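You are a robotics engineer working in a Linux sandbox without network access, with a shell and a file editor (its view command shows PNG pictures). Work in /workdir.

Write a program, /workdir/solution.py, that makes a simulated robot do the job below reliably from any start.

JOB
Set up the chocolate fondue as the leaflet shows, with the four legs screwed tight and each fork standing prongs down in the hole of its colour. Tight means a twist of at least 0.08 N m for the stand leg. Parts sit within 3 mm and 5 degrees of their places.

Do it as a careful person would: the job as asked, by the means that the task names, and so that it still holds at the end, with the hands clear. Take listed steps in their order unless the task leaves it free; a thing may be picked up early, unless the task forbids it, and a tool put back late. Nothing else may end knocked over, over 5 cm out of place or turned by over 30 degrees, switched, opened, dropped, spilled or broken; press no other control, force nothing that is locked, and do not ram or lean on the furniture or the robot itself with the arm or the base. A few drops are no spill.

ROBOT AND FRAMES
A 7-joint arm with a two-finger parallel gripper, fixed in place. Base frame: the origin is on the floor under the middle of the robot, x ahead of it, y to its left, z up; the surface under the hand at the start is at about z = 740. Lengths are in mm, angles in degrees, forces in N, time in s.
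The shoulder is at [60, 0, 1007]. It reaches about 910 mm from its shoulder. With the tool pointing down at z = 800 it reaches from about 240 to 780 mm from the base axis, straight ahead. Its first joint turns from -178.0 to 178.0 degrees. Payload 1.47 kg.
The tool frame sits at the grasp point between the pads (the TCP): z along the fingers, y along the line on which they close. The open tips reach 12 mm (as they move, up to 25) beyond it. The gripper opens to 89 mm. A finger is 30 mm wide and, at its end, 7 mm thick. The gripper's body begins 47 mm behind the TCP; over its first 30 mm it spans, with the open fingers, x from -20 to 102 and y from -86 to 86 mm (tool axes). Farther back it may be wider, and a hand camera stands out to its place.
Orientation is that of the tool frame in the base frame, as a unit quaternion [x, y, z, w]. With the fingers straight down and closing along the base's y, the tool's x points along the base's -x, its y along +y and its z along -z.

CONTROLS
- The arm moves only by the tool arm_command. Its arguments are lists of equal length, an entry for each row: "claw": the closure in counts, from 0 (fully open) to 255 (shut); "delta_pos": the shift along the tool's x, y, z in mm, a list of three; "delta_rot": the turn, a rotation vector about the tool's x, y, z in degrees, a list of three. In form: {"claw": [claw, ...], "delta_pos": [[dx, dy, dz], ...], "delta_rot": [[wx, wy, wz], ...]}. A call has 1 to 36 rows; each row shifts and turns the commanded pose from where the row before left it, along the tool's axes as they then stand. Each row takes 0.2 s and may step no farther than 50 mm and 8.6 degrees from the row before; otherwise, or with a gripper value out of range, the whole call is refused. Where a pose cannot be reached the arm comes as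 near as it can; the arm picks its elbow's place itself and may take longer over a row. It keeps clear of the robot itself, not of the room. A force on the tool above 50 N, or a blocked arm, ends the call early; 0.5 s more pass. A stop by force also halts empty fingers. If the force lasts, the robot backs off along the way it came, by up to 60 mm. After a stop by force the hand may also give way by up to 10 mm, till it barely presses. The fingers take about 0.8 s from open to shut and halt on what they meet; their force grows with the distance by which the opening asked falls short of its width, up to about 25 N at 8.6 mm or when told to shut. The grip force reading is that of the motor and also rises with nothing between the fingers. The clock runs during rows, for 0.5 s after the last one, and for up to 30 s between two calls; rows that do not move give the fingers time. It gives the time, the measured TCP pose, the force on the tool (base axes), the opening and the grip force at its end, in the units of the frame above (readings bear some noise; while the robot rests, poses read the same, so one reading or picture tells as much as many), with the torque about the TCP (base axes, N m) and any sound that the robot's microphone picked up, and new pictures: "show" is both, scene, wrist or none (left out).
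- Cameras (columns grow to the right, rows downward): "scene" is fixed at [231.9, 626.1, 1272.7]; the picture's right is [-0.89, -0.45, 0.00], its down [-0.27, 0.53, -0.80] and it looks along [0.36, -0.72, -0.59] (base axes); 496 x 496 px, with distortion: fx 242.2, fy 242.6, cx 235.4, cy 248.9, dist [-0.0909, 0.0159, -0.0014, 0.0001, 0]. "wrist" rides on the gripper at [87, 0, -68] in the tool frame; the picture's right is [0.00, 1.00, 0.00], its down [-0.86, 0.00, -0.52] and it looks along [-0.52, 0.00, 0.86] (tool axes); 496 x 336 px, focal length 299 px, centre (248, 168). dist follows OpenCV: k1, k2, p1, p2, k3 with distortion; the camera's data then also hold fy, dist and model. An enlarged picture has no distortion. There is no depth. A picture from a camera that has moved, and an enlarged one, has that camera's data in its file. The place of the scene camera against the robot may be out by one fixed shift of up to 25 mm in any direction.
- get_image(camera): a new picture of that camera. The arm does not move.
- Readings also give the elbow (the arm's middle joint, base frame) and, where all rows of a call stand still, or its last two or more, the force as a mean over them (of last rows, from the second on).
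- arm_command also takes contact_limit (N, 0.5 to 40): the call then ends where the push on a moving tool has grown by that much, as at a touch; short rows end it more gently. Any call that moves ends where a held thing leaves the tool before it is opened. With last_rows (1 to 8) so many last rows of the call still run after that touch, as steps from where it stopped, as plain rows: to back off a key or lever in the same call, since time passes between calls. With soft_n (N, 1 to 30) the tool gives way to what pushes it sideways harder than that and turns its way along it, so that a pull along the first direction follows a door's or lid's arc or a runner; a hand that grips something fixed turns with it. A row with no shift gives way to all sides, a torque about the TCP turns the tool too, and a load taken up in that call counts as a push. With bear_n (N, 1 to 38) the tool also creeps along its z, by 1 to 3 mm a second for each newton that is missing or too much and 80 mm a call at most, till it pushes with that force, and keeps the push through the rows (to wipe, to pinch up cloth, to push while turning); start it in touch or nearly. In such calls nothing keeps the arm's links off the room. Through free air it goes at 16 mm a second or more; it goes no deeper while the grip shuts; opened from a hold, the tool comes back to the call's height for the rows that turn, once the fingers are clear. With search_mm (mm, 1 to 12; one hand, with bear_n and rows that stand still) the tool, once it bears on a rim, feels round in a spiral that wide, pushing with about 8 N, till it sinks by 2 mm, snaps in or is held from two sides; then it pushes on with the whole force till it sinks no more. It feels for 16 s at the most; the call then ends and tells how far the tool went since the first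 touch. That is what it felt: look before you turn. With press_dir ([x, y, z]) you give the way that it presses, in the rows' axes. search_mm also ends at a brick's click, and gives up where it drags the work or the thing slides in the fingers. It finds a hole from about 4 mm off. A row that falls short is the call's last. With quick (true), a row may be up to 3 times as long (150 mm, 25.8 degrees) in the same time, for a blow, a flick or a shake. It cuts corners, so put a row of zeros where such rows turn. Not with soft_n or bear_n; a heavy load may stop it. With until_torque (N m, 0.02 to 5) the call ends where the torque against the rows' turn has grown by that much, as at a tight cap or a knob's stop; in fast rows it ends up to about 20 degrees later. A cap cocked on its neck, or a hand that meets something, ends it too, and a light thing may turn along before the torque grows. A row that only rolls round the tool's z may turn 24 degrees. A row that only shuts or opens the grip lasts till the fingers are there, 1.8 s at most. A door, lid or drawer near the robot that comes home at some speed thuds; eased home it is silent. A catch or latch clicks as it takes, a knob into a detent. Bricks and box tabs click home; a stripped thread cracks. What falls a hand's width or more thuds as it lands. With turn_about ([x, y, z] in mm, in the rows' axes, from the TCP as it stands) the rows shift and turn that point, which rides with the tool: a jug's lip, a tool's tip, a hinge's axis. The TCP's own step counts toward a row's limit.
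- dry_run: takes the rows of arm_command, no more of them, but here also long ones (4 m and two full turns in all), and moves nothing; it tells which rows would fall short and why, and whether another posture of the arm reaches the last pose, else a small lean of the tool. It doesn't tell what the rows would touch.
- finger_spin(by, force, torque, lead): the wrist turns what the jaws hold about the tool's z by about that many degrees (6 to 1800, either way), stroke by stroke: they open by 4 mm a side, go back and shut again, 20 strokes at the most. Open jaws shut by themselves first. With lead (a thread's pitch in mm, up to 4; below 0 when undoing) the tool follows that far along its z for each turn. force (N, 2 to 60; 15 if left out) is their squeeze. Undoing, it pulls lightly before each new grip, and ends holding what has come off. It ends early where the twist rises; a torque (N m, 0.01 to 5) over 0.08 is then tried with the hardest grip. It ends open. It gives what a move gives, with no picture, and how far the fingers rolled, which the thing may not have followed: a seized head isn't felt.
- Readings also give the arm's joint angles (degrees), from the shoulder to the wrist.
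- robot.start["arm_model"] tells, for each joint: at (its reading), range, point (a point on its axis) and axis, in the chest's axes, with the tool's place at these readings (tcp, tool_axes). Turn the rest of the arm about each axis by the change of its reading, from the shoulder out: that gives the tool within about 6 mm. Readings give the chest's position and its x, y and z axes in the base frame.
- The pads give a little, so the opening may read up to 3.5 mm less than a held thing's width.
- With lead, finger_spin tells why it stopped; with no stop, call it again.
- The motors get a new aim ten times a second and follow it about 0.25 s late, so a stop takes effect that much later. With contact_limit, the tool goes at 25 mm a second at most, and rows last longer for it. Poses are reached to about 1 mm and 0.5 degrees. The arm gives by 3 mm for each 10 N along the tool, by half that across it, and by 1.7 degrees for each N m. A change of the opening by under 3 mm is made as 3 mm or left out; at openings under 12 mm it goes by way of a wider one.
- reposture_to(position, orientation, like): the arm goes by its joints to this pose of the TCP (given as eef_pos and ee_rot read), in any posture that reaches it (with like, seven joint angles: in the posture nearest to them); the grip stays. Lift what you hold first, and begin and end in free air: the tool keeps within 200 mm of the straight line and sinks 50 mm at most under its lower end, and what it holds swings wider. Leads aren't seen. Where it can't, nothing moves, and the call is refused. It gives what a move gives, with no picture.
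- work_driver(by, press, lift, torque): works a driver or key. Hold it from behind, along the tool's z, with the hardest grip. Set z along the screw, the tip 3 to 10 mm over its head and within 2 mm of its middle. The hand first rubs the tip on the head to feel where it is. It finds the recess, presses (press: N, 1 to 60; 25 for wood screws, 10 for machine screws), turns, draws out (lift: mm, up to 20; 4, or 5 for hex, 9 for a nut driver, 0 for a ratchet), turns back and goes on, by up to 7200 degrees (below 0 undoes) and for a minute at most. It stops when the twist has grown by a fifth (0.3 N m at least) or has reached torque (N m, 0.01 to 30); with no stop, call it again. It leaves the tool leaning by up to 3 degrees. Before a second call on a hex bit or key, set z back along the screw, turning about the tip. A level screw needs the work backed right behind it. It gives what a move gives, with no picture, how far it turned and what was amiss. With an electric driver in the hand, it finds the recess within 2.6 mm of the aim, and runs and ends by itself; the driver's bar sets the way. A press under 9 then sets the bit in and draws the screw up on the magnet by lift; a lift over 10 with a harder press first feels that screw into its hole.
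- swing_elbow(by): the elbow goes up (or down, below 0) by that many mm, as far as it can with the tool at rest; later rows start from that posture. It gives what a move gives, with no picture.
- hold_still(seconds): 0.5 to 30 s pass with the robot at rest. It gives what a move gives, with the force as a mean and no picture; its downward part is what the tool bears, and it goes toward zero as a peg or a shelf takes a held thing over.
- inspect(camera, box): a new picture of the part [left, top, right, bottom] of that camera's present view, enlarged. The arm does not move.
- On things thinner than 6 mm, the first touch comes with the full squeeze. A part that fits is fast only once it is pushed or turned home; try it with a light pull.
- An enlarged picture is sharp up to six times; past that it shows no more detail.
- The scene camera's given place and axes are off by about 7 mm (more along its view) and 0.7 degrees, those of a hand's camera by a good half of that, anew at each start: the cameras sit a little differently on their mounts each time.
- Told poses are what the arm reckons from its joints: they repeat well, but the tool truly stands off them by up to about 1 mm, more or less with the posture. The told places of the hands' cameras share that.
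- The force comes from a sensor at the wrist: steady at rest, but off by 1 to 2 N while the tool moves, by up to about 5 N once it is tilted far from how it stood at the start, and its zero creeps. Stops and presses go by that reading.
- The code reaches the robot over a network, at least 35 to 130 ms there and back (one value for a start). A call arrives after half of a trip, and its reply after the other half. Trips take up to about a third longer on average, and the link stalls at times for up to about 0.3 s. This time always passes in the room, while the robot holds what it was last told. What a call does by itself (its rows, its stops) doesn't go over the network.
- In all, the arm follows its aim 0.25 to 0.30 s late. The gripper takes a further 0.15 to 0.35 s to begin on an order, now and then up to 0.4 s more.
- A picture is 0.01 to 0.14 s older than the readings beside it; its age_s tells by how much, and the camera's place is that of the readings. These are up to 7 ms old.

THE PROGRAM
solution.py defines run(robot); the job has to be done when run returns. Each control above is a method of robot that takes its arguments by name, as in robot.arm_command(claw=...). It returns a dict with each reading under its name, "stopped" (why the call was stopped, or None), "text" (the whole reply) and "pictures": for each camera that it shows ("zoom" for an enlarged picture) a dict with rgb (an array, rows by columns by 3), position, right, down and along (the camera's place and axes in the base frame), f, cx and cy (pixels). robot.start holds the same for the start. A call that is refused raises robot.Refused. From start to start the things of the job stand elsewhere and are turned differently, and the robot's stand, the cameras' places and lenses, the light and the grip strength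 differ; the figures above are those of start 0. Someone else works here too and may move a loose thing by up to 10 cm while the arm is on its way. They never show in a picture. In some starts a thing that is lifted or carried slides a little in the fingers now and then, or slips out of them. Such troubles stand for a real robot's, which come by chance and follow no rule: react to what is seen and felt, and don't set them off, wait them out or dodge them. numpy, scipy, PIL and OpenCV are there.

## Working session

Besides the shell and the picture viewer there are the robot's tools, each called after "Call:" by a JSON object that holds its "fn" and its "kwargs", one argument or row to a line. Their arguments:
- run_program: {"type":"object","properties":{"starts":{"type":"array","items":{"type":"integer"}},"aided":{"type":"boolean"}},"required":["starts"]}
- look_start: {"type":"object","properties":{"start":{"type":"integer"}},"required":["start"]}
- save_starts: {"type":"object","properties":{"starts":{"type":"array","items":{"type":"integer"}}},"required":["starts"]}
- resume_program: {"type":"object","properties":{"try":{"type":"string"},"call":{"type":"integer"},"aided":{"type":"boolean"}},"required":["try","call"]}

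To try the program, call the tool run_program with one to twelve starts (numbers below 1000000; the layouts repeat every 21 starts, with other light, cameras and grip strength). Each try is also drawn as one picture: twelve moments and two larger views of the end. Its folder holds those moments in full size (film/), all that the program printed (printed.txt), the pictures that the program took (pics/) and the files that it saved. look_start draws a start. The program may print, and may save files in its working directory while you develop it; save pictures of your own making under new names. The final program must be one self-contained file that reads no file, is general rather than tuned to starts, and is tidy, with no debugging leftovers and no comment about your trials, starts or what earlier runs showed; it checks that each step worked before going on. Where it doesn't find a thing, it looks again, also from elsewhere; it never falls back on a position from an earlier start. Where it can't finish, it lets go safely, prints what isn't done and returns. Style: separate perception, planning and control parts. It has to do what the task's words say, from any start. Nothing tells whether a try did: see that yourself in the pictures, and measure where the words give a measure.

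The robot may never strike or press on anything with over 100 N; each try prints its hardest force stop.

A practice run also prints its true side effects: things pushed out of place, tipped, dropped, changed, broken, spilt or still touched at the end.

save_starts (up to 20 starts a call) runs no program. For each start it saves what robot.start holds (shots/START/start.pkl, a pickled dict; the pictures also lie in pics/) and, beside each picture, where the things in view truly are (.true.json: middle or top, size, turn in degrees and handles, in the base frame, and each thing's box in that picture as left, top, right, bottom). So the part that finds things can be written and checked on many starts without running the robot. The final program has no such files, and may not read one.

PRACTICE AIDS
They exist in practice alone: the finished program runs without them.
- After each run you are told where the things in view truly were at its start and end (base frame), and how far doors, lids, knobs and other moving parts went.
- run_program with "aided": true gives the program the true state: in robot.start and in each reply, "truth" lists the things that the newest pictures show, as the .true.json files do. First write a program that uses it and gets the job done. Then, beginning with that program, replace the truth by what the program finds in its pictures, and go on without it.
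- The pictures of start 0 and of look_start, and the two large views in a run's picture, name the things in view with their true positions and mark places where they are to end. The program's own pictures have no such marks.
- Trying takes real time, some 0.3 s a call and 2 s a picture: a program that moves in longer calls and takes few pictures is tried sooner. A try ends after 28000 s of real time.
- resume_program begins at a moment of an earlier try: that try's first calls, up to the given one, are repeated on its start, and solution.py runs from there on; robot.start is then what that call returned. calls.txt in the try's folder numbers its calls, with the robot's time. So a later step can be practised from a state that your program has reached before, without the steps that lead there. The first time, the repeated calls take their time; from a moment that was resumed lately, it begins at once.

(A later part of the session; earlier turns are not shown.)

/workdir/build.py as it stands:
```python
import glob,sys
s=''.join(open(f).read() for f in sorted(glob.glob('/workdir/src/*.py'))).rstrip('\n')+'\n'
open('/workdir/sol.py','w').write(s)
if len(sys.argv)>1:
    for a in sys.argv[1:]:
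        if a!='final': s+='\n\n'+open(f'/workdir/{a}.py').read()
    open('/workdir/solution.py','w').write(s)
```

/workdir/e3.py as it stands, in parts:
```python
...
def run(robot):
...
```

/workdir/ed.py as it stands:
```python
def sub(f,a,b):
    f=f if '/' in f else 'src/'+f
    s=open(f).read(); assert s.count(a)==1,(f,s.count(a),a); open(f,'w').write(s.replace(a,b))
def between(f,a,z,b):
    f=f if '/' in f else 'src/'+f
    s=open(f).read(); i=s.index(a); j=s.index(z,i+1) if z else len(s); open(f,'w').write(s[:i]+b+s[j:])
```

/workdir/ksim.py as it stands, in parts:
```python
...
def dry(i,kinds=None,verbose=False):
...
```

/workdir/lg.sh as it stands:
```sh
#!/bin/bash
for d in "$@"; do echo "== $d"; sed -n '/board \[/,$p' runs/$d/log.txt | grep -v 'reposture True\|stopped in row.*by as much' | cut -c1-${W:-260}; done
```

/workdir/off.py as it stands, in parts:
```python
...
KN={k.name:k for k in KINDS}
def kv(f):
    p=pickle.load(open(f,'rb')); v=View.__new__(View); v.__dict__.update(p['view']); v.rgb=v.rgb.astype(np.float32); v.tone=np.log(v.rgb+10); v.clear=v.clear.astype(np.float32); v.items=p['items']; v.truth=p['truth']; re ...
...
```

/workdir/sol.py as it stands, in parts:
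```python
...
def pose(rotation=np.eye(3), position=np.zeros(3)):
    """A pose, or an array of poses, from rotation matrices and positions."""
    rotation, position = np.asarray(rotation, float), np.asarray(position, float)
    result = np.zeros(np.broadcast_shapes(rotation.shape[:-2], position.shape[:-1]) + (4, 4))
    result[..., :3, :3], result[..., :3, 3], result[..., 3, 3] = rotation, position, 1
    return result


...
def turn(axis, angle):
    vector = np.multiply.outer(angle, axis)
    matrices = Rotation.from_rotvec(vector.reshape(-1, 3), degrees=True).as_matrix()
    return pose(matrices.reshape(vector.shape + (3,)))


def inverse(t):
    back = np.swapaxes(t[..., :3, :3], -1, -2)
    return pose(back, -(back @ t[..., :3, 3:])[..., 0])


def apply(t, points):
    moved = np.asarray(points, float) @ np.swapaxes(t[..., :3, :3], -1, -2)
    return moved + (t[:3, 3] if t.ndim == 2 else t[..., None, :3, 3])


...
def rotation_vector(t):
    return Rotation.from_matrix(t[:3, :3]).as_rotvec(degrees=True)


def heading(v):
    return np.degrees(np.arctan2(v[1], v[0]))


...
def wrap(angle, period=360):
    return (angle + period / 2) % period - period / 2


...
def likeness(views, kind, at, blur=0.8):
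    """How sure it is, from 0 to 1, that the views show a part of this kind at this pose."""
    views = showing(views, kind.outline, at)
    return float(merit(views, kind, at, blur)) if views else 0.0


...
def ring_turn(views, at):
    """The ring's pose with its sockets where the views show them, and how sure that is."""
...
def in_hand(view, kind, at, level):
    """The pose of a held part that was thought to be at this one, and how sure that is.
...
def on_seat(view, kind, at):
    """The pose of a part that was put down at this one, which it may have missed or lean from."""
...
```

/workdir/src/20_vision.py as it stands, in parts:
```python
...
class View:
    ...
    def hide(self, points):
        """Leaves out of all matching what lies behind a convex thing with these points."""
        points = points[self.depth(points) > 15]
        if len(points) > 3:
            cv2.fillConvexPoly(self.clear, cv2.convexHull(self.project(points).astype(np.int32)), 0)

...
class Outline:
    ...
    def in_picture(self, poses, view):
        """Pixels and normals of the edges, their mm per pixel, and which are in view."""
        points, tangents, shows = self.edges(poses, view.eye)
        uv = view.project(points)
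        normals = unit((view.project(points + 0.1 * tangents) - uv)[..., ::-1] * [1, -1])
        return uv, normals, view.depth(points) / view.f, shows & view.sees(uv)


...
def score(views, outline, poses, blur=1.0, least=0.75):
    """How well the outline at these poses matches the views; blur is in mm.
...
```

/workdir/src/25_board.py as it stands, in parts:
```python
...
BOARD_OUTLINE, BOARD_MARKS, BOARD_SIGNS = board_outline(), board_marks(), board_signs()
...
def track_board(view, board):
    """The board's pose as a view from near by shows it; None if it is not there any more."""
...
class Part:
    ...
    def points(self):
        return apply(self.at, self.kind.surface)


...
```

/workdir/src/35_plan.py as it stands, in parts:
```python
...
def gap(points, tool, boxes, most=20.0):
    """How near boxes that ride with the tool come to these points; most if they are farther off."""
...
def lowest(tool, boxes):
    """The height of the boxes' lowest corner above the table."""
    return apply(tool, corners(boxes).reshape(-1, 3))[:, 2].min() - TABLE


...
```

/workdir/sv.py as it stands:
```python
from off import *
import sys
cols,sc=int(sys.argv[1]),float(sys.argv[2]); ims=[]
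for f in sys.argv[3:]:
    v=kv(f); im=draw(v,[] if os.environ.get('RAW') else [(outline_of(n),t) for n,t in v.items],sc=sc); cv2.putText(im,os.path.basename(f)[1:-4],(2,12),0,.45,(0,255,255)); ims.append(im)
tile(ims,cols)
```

View /workdir/start0/pics/000_scene.png

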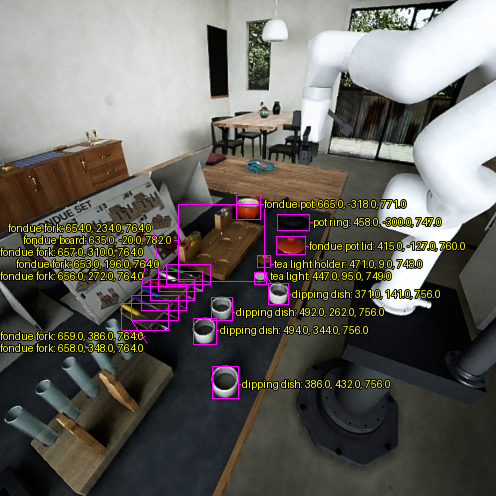

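```bash
cd /workdir; W=330 ./lg.sh 012_start0 013_start10 013_start1 013_start2 013_start4 | head -120; cat runs/012_start0/calls.txt | tail -5; ls runs
```

```text
== 012_start0
  62  120.6 board [635.  -20.5 739.8   0.    0.    0. ] mount [-1.9  0.6  4.1  0.3  0.  -0.3] []
  63  121.6 STATE a call 63
  69  140.0 locate leg True 0.56 [ 559.3 -481.   749.6] moved [0.4 0.1 0. ] -0.0 v005_loc
  79  153.0 took leg c49 w16 h44 ln40 sk0 cam-1 tilt50 width 16.0 [-0.5  0.1  0.5] [-31.  51.  -2.  82. -57.  49. 114.]
  81  154.1 snap held v006_held free fit [-0.8 -0.8  2.1 -0.2 -0.7  0.6] 0.44 0.59
  84  160.5 snap over v007_over free fit [-1.1 -0.4  3.2 -0.3 -0.6  0.6] 0.51 0.51
  89  166.6 lowered 0.9 [0.1 0.1 0. ] width 16.0
  93  170.6 locate leg True 0.50 [ 369.1 -366.2  780.9] moved [0.2 1.6 0. ] 0.0 v008_loc
  94  171.5 STATE b call 94
 100  181.6 locate leg True 0.43 [ 370.2 -363.8  780.9] moved [1.1 2.3 0. ] 0.0 v009_loc
 110  194.5 took leg c3 w16 h46 ln90 sk0 cam+0 tilt0 width 16.0 [-0.2  0.1  0.1] [-54.  15.   4. 125.  -1.  40.   2.]
 112  195.6 snap held v010_held free fit [-0.7  0.2  0.3 -0.   1.9  0. ] 0.30 0.45
 115  202.3 snap over v011_over free fit [ 1.3  0.6 -0.7  0.1  0.1 -0. ] 0.23 0.49
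 117  205.5 lowered -2.0 [-0.1  0.   0.1] width 16.0
 119  206.6 snap on v012_on free fit [ 1.3  0.2 -0.2 -0.  -0.1  0. ] 0.31 0.50
 120  207.5 STATE c call 120
 121  226.2    > finger_spin {'by': 360, 'lead': 1.0, 'torque': 0.15} | wrist_force: [-0.1, -0.1, 0.3] ; mean force: [-0.05, -0.31, 0.22] ; ft_torque: [0.01, -0.01, 0.0] ; gripper_width: 25.4 ; fingers rolled: 360.0 ; strokes: 3
 121  226.2 -0.7000000000000455 25.4 [ 18.9  37.4 -21.9  88.8  15.9  56.7 172.7]
 123  227.3 [{'name': 'fondue board', 'centre': [635.0, -20.0, 782.0], 'size': [344.0, 180.0, 84.0], 'yaw': -90.0, 'tilt': 0, 'foot_top_z': [740.0, 824.0]}]
 124  254.9    > finger_spin {'by': 360, 'lead': 1.0, 'torque': 0.15} | wrist_force: [-0.1, -0.1, 0.1] ; mean force: [-0.17, -0.19, -0.01] ; ft_torque: [0.02, -0.02, 0.0] ; gripper_width: 25.4 ; fingers rolled: 360.0 ; strokes: 3
 124  254.9 -1.2999999999999545 25.4 [ 22.4  38.4 -26.5  88.7  19.3  57.4 170.9]
 126  255.9 [{'name': 'fondue board', 'centre': [635.0, -20.0, 782.0], 'size': [344.0, 180.0, 84.0], 'yaw': -90.0, 'tilt': 0, 'foot_top_z': [740.0, 824.0]}]
 127  283.2    > finger_spin {'by': 360, 'lead': 1.0, 'torque': 0.15} | wrist_force: [-0.3, -0.3, 0.2] ; mean force: [-0.16, -0.16, 0.2] ; ft_torque: [0.04, -0.04, 0.01] ; gripper_width: 25.4 ; fingers rolled: 360.0 ; strokes: 3
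 127  283.2 -0.6000000000000227 25.4 [ 24.2  39.3 -29.1  88.4  21.4  57.9 170. ]
 129  284.2 [{'name': 'fondue board', 'centre': [635.0, -20.0, 782.0], 'size': [344.0, 180.0, 84.0], 'yaw': -90.0, 'tilt': 0, 'foot_top_z': [740.0, 824.0]}]
 130  285.5 STATE d call 130
== 013_start10
  76  133.6 board [498.3 399.7 740.1   0.    0.   44.7] mount [-1.4 -3.9 -3.3  0.3  0.1 -0.2] [('leg', 1)]
  77  134.6 STATE a call 77
  77  134.6 Traceback (most recent call last):
  File "solution.py", line 1731, in run
    leg = [p for p in S.loose(LEG) if upright(p.at)][0]
          ~~~~~~~~~~~~~~~~~~~~~~~~~~~~~~~~~~~~~~~~~~^^^
IndexError: list index out of range

== 013_start1
  68  123.3 board [537.  343.2 739.5   0.    0.   44.3] mount [ 1.4  0.3  3.4  0.7 -0.6 -0.3] []
  69  124.2 STATE a call 69
  73  131.6 locate tea light holder True 0.76 [357.5 165.5 748. ] moved [ 1.6 -0.8  0. ] 0.0 v006_loc
  81  143.2 took tea light holder c43 w47 h8 ln82 sk0 cam-1 tilt7 width 46.5 [ 0.  -0.2  0.2] [ 38.   4.  -9. 148.   1.  35.  -1.]
  81  143.2 cpu 0.9
  84  147.9 snap over v007_over free fit [-0.9  1.1  1.1  0.2 -0.9 -0.1] 0.37 0.62
  90  154.9 contact 0.4 46.5 [38. 41. -4. 87.  4. 60.  4.]
  92  156.0 snap on v009_on free fit [-0.7  0.8  0.9  0.2 -0.2 -0.1] 0.47 0.61
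  96  160.1 after [537.1 343.1 763.9] [(' board', 0.9, 0.9, 18.1, -46.0, 0), ('holder', 0.9, -0.1, 0.1, 66.0, 0)]
  96  160.1 
  File "solution.py", line 1745, in run
    move(h, S.loose(TEA_LIGHT)[0], spun(B @ shift(z=18)), 30, 17)
    ~~~~^^^^^^^^^^^^^^^^^^^^^^^^^^^^^^^^^^^^^^^^^^^^^^^^^^^^^^^^^
  File "solution.py", line 1718, in move
    pl = h.take(part, lambda p: Planner(S, p).transfer(G or grasps_for(p), T, rise)); log('cpu %.1f' % (time.process_time() - t0))
  File "solution.py", line 1700, in g
    r = f(self, *a, **k); after(self, r, *a, **k); return r
  File "solution.py", line 1581, in take
    arm.grip(plan.grasp.opening)
             ^^^^^^^^^^
AttributeError: 'NoneType' object has no attribute 'grasp'

== 013_start2
  64  117.7 board [653.4  30.1 739.9   0.    0.   -1.3] mount [ 0.3  3.1 -5.5 -0.2 -0.5  0.6] []
  65  118.7 STATE a call 65
  69  131.5 locate fork True 0.47 [646.7 278.  764. ] moved [ 2.5 -0.4  0. ] 0.2 v005_loc
  77  142.9 took fork c67 w12 h124 ln6 sk0 cam+1 tilt84 width 12.2 [0.  0.1 0.1] [18. 62.  6. 53.  4. 69. 14.]
  77  142.9 cpu 3.6
  80  151.1 snap over v006_over free fit [-2.7 -0.1  1.5  0.1  0.7  0.5] 0.34 0.55
  84  161.4 contact -4.4 11.5 [ 80. 103. -85. 124.  -0. -37. 103.]
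  86  162.4 snap on v008_on free fit [-2.3 -0.2  1.2  0.1  0.6  0.5] 0.23 0.36
  90  166.7 after [729.  112.5 850.5] [('e fork', 2.0, 1.5, -1.5, -93.0, 3)]
  91  171.7 ove
    pl = h.take(part, lambda p: Planner(S, p).transfer(G or grasps_for(p), T, rise)); log('cpu %.1f' % (time.process_time() - t0))
  File "solution.py", line 1700, in g
    r = f(self, *a, **k); after(self, r, *a, **k); return r
  File "solution.py", line 1582, in take
    self.pilot.go(backed(plan.grasp.entry(part.at), APPROACH), self.scene.obstacles(), plan.posture)
    ~~~~~~~~~~~~~^^^^^^^^^^^^^^^^^^^^^^^^^^^^^^^^^^^^^^^^^^^^^^^^^^^^^^^^^^^^^^^^^^^^^^^^^^^^^^^^^^^
  File "solution.py", line 1426, in go
    raise Trouble("there is no clear way")
<run_path>.Trouble: there is no clear way

== 013_start4
  70  131.1 board [498.1 398.6 739.2   0.    0.   44.6] mount [-3.7  4.3 -4.2  0.5  0.1 -0.3] []
  71  132.1 STATE a call 71
  91  183.3 locate ring True 0.57 [592.5 116.6 746.8] moved [1.3 0.5 0. ] 0.0 v009_loc
  98  193.8 took ring c32 w27 h2 ln90 sk0 cam+0 tilt0 width 26.4 [ 1.4 -0.3 -0.1] [ 19.  28.  -1. 116.   0.  36. -17.]
  98  193.8 cpu 2.1
 101  200.2 snap over v010_over free fit [-0.2 -0.9  0.1  0.4 -0.8  0.1] 0.24 0.38
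 105  206.1 contact 0.9 26.4 [40. 36.  9. 97. -7. 47.  8.]
 107  207.1 snap on v012_on free fit [-0.2 -1.  -0.5  0.3 -0.4  0. ] 0.26 0.40
 111  211.3 after [498.5 398.7 769.1] [(' board', -0.5, 1.3, 12.9, -45.0, 0), ('t ring', -0.5, 1.3, -0.1, -46.0, 0)]
 115  218.2 locate pot True 0.73 [803.9 248.4 771. ] moved [-1.2  0.1  0. ] 0.8 v014_loc
 125  231.4 took pot c29 w6 h33 ln90 sk0 cam+0 tilt0 width 8.0 [0.3 0.1 0.1] [ 13.  63.  15.  48. -14.  70. -83.]
 125  231.4 cpu 1.1
 128  239.2 snap over v015_over free fit [-1.2  0.3  1.3  0.4  0.4 -0.3] 0.15 0.24
 134  248.7 contact -5.9 8.0 [45. 41. -1. 83.  0. 57. 60.]
 136  249.8 snap on v017_on free fit [ 0.2 -0.1  1.2 -0.2 -0.6  1.1] 0.11 0.19
 140  254.3 after [474.4 375.4 794.7] [('ue pot', 0.6, 1.6, -1.7, -45.0, 0)]
 144  260.6 locate lid True 0.59 [465.1 189.8 760.5] moved [-0.8 -0.7  0. ] 0.0 v019_loc
 154  274.0 took lid c5 w26 h24 ln90 sk0 cam+0 tilt0 width 25.6 [ 0.6 -0.5  0.3] [ 24.  13.   1. 133.  -0.  34.  -4.]
 154  274.0 cpu 1.1
 157  279.2 snap over v020_over free fit [ 2.4 -0.5 -0.9 -0.  -0.8 -0. ] 0.47 0.65
 162  286.8 contact -3.3 25.6 [35. 29.  9. 94. -5. 57.  1.]
 164  287.9 snap on v022_on free fit [ 3.1 -1.2 -0.7 -0.1 -1.  -0. ] 0.32 0.59
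 168  292.3 after [497.4 398.  837.8] [(' board', 0.6, 2.0, -55.8, -45.0, 0), ('t ring', 0.6, 2.0, -68.8, -46.0, 0), ('ot lid', 1.6, 3.0, -0.8, -121.0, 0)]
126 256.0 s inspect
127 283.2 s finger_spin
128 284.2 s hold_still
129 284.3 s inspect
130 285.5 s arm_command
002_start1
003_start0
004_start0
006_start15
007_start0
008_start0
008_start1
008_start2
008_start3
008_start4
008_start5
008_start6
008_start7
008_start8
008_start9
009_start10
009_start11
009_start12
009_start13
009_start14
009_start15
009_start16
009_start17
009_start18
009_start19
010_start0
011_start0
012_start0
013_start1
013_start10
013_start2
013_start4
```

```bash
cd /workdir; cat > /tmp/prof.py <<'E'
import cProfile,pstats,sys,os
os.chdir('/workdir'); sys.path.insert(0,'/workdir')
from ksim import *
cProfile.run('dry(4,None,False)','/tmp/p.out')
pstats.Stats('/tmp/p.out').sort_stats('cumtime').print_stats(28)
E
OMP_NUM_THREADS=1 OPENBLAS_NUM_THREADS=1 timeout 500 python3 /tmp/prof.py | cut -c1-200
```

```text
4  leg:45:2 leg:40:1 leg:85:2 leg:63:17:13:3 der:35 ght:35 ing:4 pot:30 lid:3 ish:26w ish:22w ish:5 ? F0:63 F3:80 F4:70[RE IS NO CLEAR WAY] F5:85 F1:92 F2:71 rep 1 rows 244 cpu 131
Fri Dec 25 09:47:24 2026    /tmp/p.out

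         48091696 function calls (48091190 primitive calls) in 133.011 seconds

   Ordered by: cumulative time
   List reduced from 411 to 28 due to restriction <28>

   ncalls  tottime  percall  cumtime  percall filename:lineno(function)
        1    0.000    0.000  133.013  133.013 {built-in method builtins.exec}
        1    0.000    0.000  133.013  133.013 <string>:1(<module>)
        1    0.031    0.031  133.013  133.013 /workdir/ksim.py:15(dry)
       24    0.003    0.000  117.358    4.890 /workdir/sol.py:1513(plan_move)
       26    0.031    0.001  115.009    4.423 /workdir/sol.py:1432(transfer)
    80614   26.725    0.000   80.558    0.001 /workdir/sol.py:1144(gap)
    60209    0.260    0.000   69.853    0.001 /workdir/sol.py:1376(stance)
    42233    9.054    0.000   69.327    0.002 /workdir/sol.py:1383(rate)
      144    0.028    0.000   52.570    0.365 /workdir/sol.py:1193(find_route)
    10947    0.228    0.000   51.424    0.005 /workdir/sol.py:1414(placings)
       93    0.003    0.000   46.454    0.500 /workdir/sol.py:1423(carry)
  1568918   43.695    0.000   43.695    0.000 {method 'reduce' of 'numpy.ufunc' objects}
     2644    0.017    0.000   40.320    0.015 {built-in method builtins.all}
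    22755    0.032    0.000   34.075    0.001 /workdir/sol.py:1197(is_free)
       26    0.030    0.001   23.751    0.913 /workdir/sol.py:1401(picks)
   663799    0.241    0.000   19.457    0.000 {method 'max' of 'numpy.ndarray' objects}
     1574    0.055    0.000   15.949    0.010 /workdir/sol.py:1200(way_up)
    21132    4.096    0.000   14.657    0.001 /workdir/sol.py:1055(postures)
   272853   12.972    0.000   13.376    0.000 /workdir/sol.py:55(apply)
     7794    0.010    0.000    9.489    0.001 /workdir/sol.py:1208(<genexpr>)
    13364    2.747    0.000    7.693    0.001 /workdir/sol.py:1162(arm_is_clear)
       23    0.000    0.000    7.351    0.320 /workdir/sol.py:1808(bring)
       24    0.001    0.000    6.682    0.278 /workdir/sol.py:1621(go)
      770    0.451    0.001    6.404    0.008 /workdir/sol.py:1103(track)
```

```bash
cd /workdir; python3 - <<'E'
from ed import *
between('35_plan.py','def gap(','def lowest(','''def gap(points, tool, boxes, most=20.0):
    """How near boxes that ride with the tool come to these points; most if they are farther off."""
    def beyond(local, low, high):
        return np.maximum(low[:, None] - local, local - high[:, None])

    back, least = inverse(tool), most
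    local = back[:3, :3] @ points.T + back[:3, 3:]
    local = local.compress(beyond(local, boxes[:, 0].min(0), boxes[:, 1].max(0)).max(0) < most, 1)
    for low, high in boxes if local.size else ():
        outside = beyond(local, low, high)
        outside = outside.compress(outside.max(0) < least, 1)
        if outside.size:
            least = min(least, (np.linalg.norm(np.maximum(outside, 0), axis=0) + np.minimum(outside.max(0), 0)).min())
    return least


''')
E
python3 build.py; export OMP_NUM_THREADS=1 OPENBLAS_NUM_THREADS=1; (V=1 K=fork python3 ksim.py 4 > /tmp/a.txt 2>&1 &  V=1 K=pot,lid python3 ksim.py 1 9 > /tmp/b.txt 2>&1; wait); cat /tmp/a.txt /tmp/b.txt | cut -c1-200
```

```text
Traceback (most recent call last):
  File "/workdir/ksim.py", line 28, in dry
    arm.grip(g.opening); pilot.go(backed(g.entry(part.at),APPROACH),S.obstacles(),plan.posture); arm.line(g.entry(part.at)); arm.grip(g.width)
                         ~~~~~~~~^^^^^^^^^^^^^^^^^^^^^^^^^^^^^^^^^^^^^^^^^^^^^^^^^^^^^^^^^^^^^^
  File "/workdir/sol.py", line 1636, in go
    raise Trouble("there is no clear way")
sol.Trouble: there is no clear way
inner left fork c63 h124 ln6 rl0 sk0 cam+1 tilt84 [61. 57.  1. 49.  1. 80. 21.]
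    [ 89.  67. -31.  63. -53.  84. 121.] [ 69.53  99.03 151.11] [ 0.26 -0.96 -0.1 ]
inner right fork c80 h125 ln-6 rl0 sk0 cam+1 tilt96 [73. 54. -1. 58. -3. 64. 33.]
    [   3.   51.   14.   94.   97.   79. -146.] [ 62.64 -95.06 147.89] [0.7 0.7 0.1]
middle right fork c70 h124 ln6 rl0 sk0 cam+1 tilt84 [64. 67.  3. 30. -0. 88. 24.]
outer right fork c85 h125 ln-6 rl0 sk0 cam+1 tilt96 [75. 63.  1. 41. -5. 71. 36.]
    [   3.   71.    7.   57.   84.   97. -127.] [  65.82 -165.7   147.89] [0.5  0.86 0.1 ]
middle left fork c92 h125 ln-6 rl15 sk0 cam+1 tilt96 [73. 53. -1. 61. 13. 53. 26.]
    [129. 105. -83. 103.  -4.  27. 109.] [ 59.32 132.48 147.39] [ 0.7 -0.7  0.1]
outer left fork c71 h124 ln6 rl7 sk0 cam+1 tilt84 [64. 64. -0. 37.  9. 81. 22.]
    [ 124.   64.  -70.  108. -104.   20.  174.] [ 57.09 159.2  151.37] [ 0.92 -0.38 -0.1 ]
4  leg leg leg leg der ght ing pot lid ish ish ish ? F0:63 F3:80 F4:70[RE IS NO CLEAR WAY] F5:85 F1:92 F2:71 rep 1 rows 244 cpu 14
Traceback (most recent call last):
  File "/workdir/ksim.py", line 28, in dry
    arm.grip(g.opening); pilot.go(backed(g.entry(part.at),APPROACH),S.obstacles(),plan.posture); arm.line(g.entry(part.at)); arm.grip(g.width)
                         ~~~~~~~~^^^^^^^^^^^^^^^^^^^^^^^^^^^^^^^^^^^^^^^^^^^^^^^^^^^^^^^^^^^^^^
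  File "/workdir/sol.py", line 1636, in go
    raise Trouble("there is no clear way")
sol.Trouble: there is no clear way
pot c32 h33 ln90 rl-150 sk0 cam+0 tilt0 [ 8. 65.  3. 33. -3. 82. 24.]
lid c3 h24 ln90 rl-75 sk0 cam+0 tilt0 [ 13.   2.   4. 133.  -0.  44.   2.]
    [21. 25. 18. 90. -8. 66. 11.] [  0.     0.   195.35] [-0. -0. -1.]
1  leg leg leg leg der ght ing pot:32[RE IS NO CLEAR WAY] lid:3 ish ish ish ish F0 F3 F4 F5 F1 F2 rep 0 rows 50 cpu 2
Traceback (most recent call last):
  File "/workdir/ksim.py", line 28, in dry
    arm.grip(g.opening); pilot.go(backed(g.entry(part.at),APPROACH),S.obstacles(),plan.posture); arm.line(g.entry(part.at)); arm.grip(g.width)
                         ~~~~~~~~^^^^^^^^^^^^^^^^^^^^^^^^^^^^^^^^^^^^^^^^^^^^^^^^^^^^^^^^^^^^^^
  File "/workdir/sol.py", line 1636, in go
    raise Trouble("there is no clear way")
sol.Trouble: there is no clear way
pot c25 h33 ln90 rl90 sk0 cam+0 tilt0 [ 26.  66.   3.  31.  -3.  83. -90.]
lid c4 h24 ln90 rl-60 sk0 cam+0 tilt0 [ 29.   4.   3. 131.  -0.  45.   2.]
    [ 29.  30.  24.  84. -13.  68.   7.] [  0.    -0.   195.35] [-0. -0. -1.]
9  leg leg leg leg der ght ing pot:25[RE IS NO CLEAR WAY] lid:4 ish ish ish ish F0 F3 F4 F5 F1 F2 rep 0 rows 52 cpu 2
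```

```bash
cd /workdir; cat > t17.py <<'E'
from off import *
V=[kv(f) for f in sorted(glob.glob('runs/013_start4/v00[678]_ring.pkl'))]
at=V[0].items[0][1]; print(heading(at[:3,0]))
for vs in ([V[0]],[V[1]],[V[2]],V[1:]):
    t0=time.time(); a,s=ring_turn(vs,at@turn(Z,17)); print(wrap(heading(a[:3,0])-heading(at[:3,0]),90),s,time.time()-t0)
for d in ('012_start0','013_start1','013_start2','013_start4'):
  for f in sorted(glob.glob('runs/'+d+'/v*_over.pkl')+glob.glob('runs/'+d+'/v*_on.pkl')+glob.glob('runs/'+d+'/v*_held.pkl')):
    v=kv(f); n,at=v.items[0]; t0=time.time(); lev=pose(position=at[:3,3])
    if n=='fork' or 'v007_over' in f and n=='leg': lev=at@turn(Y,-90) if 0 else at@inverse(pose(KN[n].rests[0].pose[:3,:3]))
    a,s=in_hand(v,KN[n],at,lev); print(f[5:],n,'%.2f'%s,(inverse(v.tool)@a-inverse(v.tool)@at)[:3,3],rotation_vector(inverse(v.tool)@a@inverse(at)@v.tool),'%.1fs'%(time.time()-t0))
  for f in sorted(glob.glob('runs/'+d+'/v*_after.pkl')):
    v=kv(f); n,at=v.items[0]; t0=time.time(); a=on_seat(v,KN[n],at); print(f[5:],n,'%.2f'%likeness([v],KN[n],a),(a-at)[:3,3],rotation_vector(a@inverse(at)),'%.1fs'%(time.time()-t0))
  for f in sorted(glob.glob('runs/'+d+'/v*_wide.pkl')):
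    v=kv(f); n,at=v.items[0]; B=v.items[1][1]; v.hide(apply(at,KN[n].surface)); t0=time.time(); b=track_board(v,B); print(f[5:],'board',None if b is None else ((b-B)[:3,3],rotation_vector(b@inverse(B))[2].round(2),score([v],BOARD_SIGNS,b,1.0,least=0).round(2),BOARD_SIGNS.in_picture(b,v)[3].sum()),'%.1fs'%(time.time()-t0))
E
python3 t17.py
```

```text
-55.0
-0.8000000000000114 0.6458103486426061 0.046013832092285156
-0.39999999999997726 0.5087792426105278 0.04272913932800293
-0.6999999999999886 0.41807310037402456 0.042650699615478516
-0.39999999999997726 0.4502383744177624 0.021689891815185547
012_start0/v006_held.pkl leg 0.49 [ 0.27 -0.71  0.25] [ 0.26  0.   -0.27] 0.2s
012_start0/v007_over.pkl leg 0.53 [-5.49 -0.7  13.73] [ 0.22  0.66 -0.26] 0.2s
012_start0/v010_held.pkl leg 0.53 [ 1.68  0.1  -0.02] [ 0. -0.  0.] 0.2s
012_start0/v011_over.pkl leg 0.47 [ 3.96  0.53 -6.05] [0.14 0.54 0.  ] 0.2s
012_start0/v012_on.pkl leg 0.50 [ 1.02  0.25 -0.  ] [ 0. -0. -0.] 0.2s
013_start1/v007_over.pkl tea light holder 0.64 [-2.57  1.28  3.4 ] [ 0.3   0.44 -0.04] 0.2s
013_start1/v009_on.pkl tea light holder 0.59 [-3.83  0.67  4.79] [ 0.23  0.17 -0.03] 0.2s
013_start1/v010_after.pkl tea light holder 0.66 [-2.01 -1.41 -5.45] [ 1.4 -1.   0. ] 0.1s
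013_start1/v008_wide.pkl board (array([ 0.21, -0.06,  0.  ]), np.float64(-0.02), np.float64(0.66), np.int64(122)) 0.3s
013_start2/v006_over.pkl fork 0.71 [-1.13 -0.65  0.21] [0.03 0.03 0.26] 0.2s
013_start2/v008_on.pkl fork 0.50 [-2.88 -0.58 -1.7 ] [ 0.02 -1.78  0.27] 0.2s
013_start2/v009_after.pkl fork 0.06 [0.   0.28 1.16] [-0.09  1.31 -0.  ] 0.2s
013_start2/v007_wide.pkl board (array([0., 0., 0.]), np.float64(0.0), np.float64(0.25), np.int64(19)) 0.0s
013_start4/v010_over.pkl ring 0.66 [-0.04 -1.14  0.01] [ 0. -0.  0.] 0.3s
013_start4/v012_on.pkl ring 0.78 [-0.25 -1.08 -0.01] [0. 0. 0.] 0.3s
013_start4/v015_over.pkl pot 0.57 [-0.65  0.29 -0.  ] [-0. -0. -0.] 0.3s
013_start4/v017_on.pkl pot 0.59 [-0.26 -0.33 -0.  ] [ 0.  0. -0.] 0.3s
013_start4/v020_over.pkl lid 0.71 [ 1.39 -0.49  0.01] [ 0. -0. -0.] 0.2s
013_start4/v022_on.pkl lid 0.59 [ 1.76 -1.01 -0.01] [ 0. -0.  0.] 0.2s
013_start4/v013_after.pkl ring 0.85 [-1.12  0.39 -0.56] [-0.09  0.22  0.  ] 0.1s
013_start4/v018_after.pkl pot 0.78 [-0.71  0.95 -1.73] [-0.05  0.12  0.49] 0.1s
013_start4/v023_after.pkl lid 0.61 [ 0.72  1.76 -0.34] [-0.06 -0.32 -0.  ] 0.1s
013_start4/v011_wide.pkl board (array([-0.47,  0.34,  0.  ]), np.float64(0.0), np.float64(0.72), np.int64(125)) 0.3s
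013_start4/v016_wide.pkl board (array([-0.48,  0.42,  0.  ]), np.float64(0.01), np.float64(0.4), np.int64(130)) 0.2s
013_start4/v021_wide.pkl board (array([-0.05,  0.28,  0.  ]), np.float64(0.03), np.float64(0.63), np.int64(271)) 0.2s
```

```bash
cd /workdir; python3 sv.py 3 1 runs/013_start2/v006_over.pkl runs/013_start2/v007_wide.pkl runs/013_start2/v009_after.pkl runs/013_start1/v007_over.pkl runs/013_start1/v010_after.pkl runs/012_start0/v011_over.pkl runs/012_start0/v006_held.pkl runs/012_start0/v007_over.pkl runs/013_start4/v015_over.pkl
```

```text
(no output)
```

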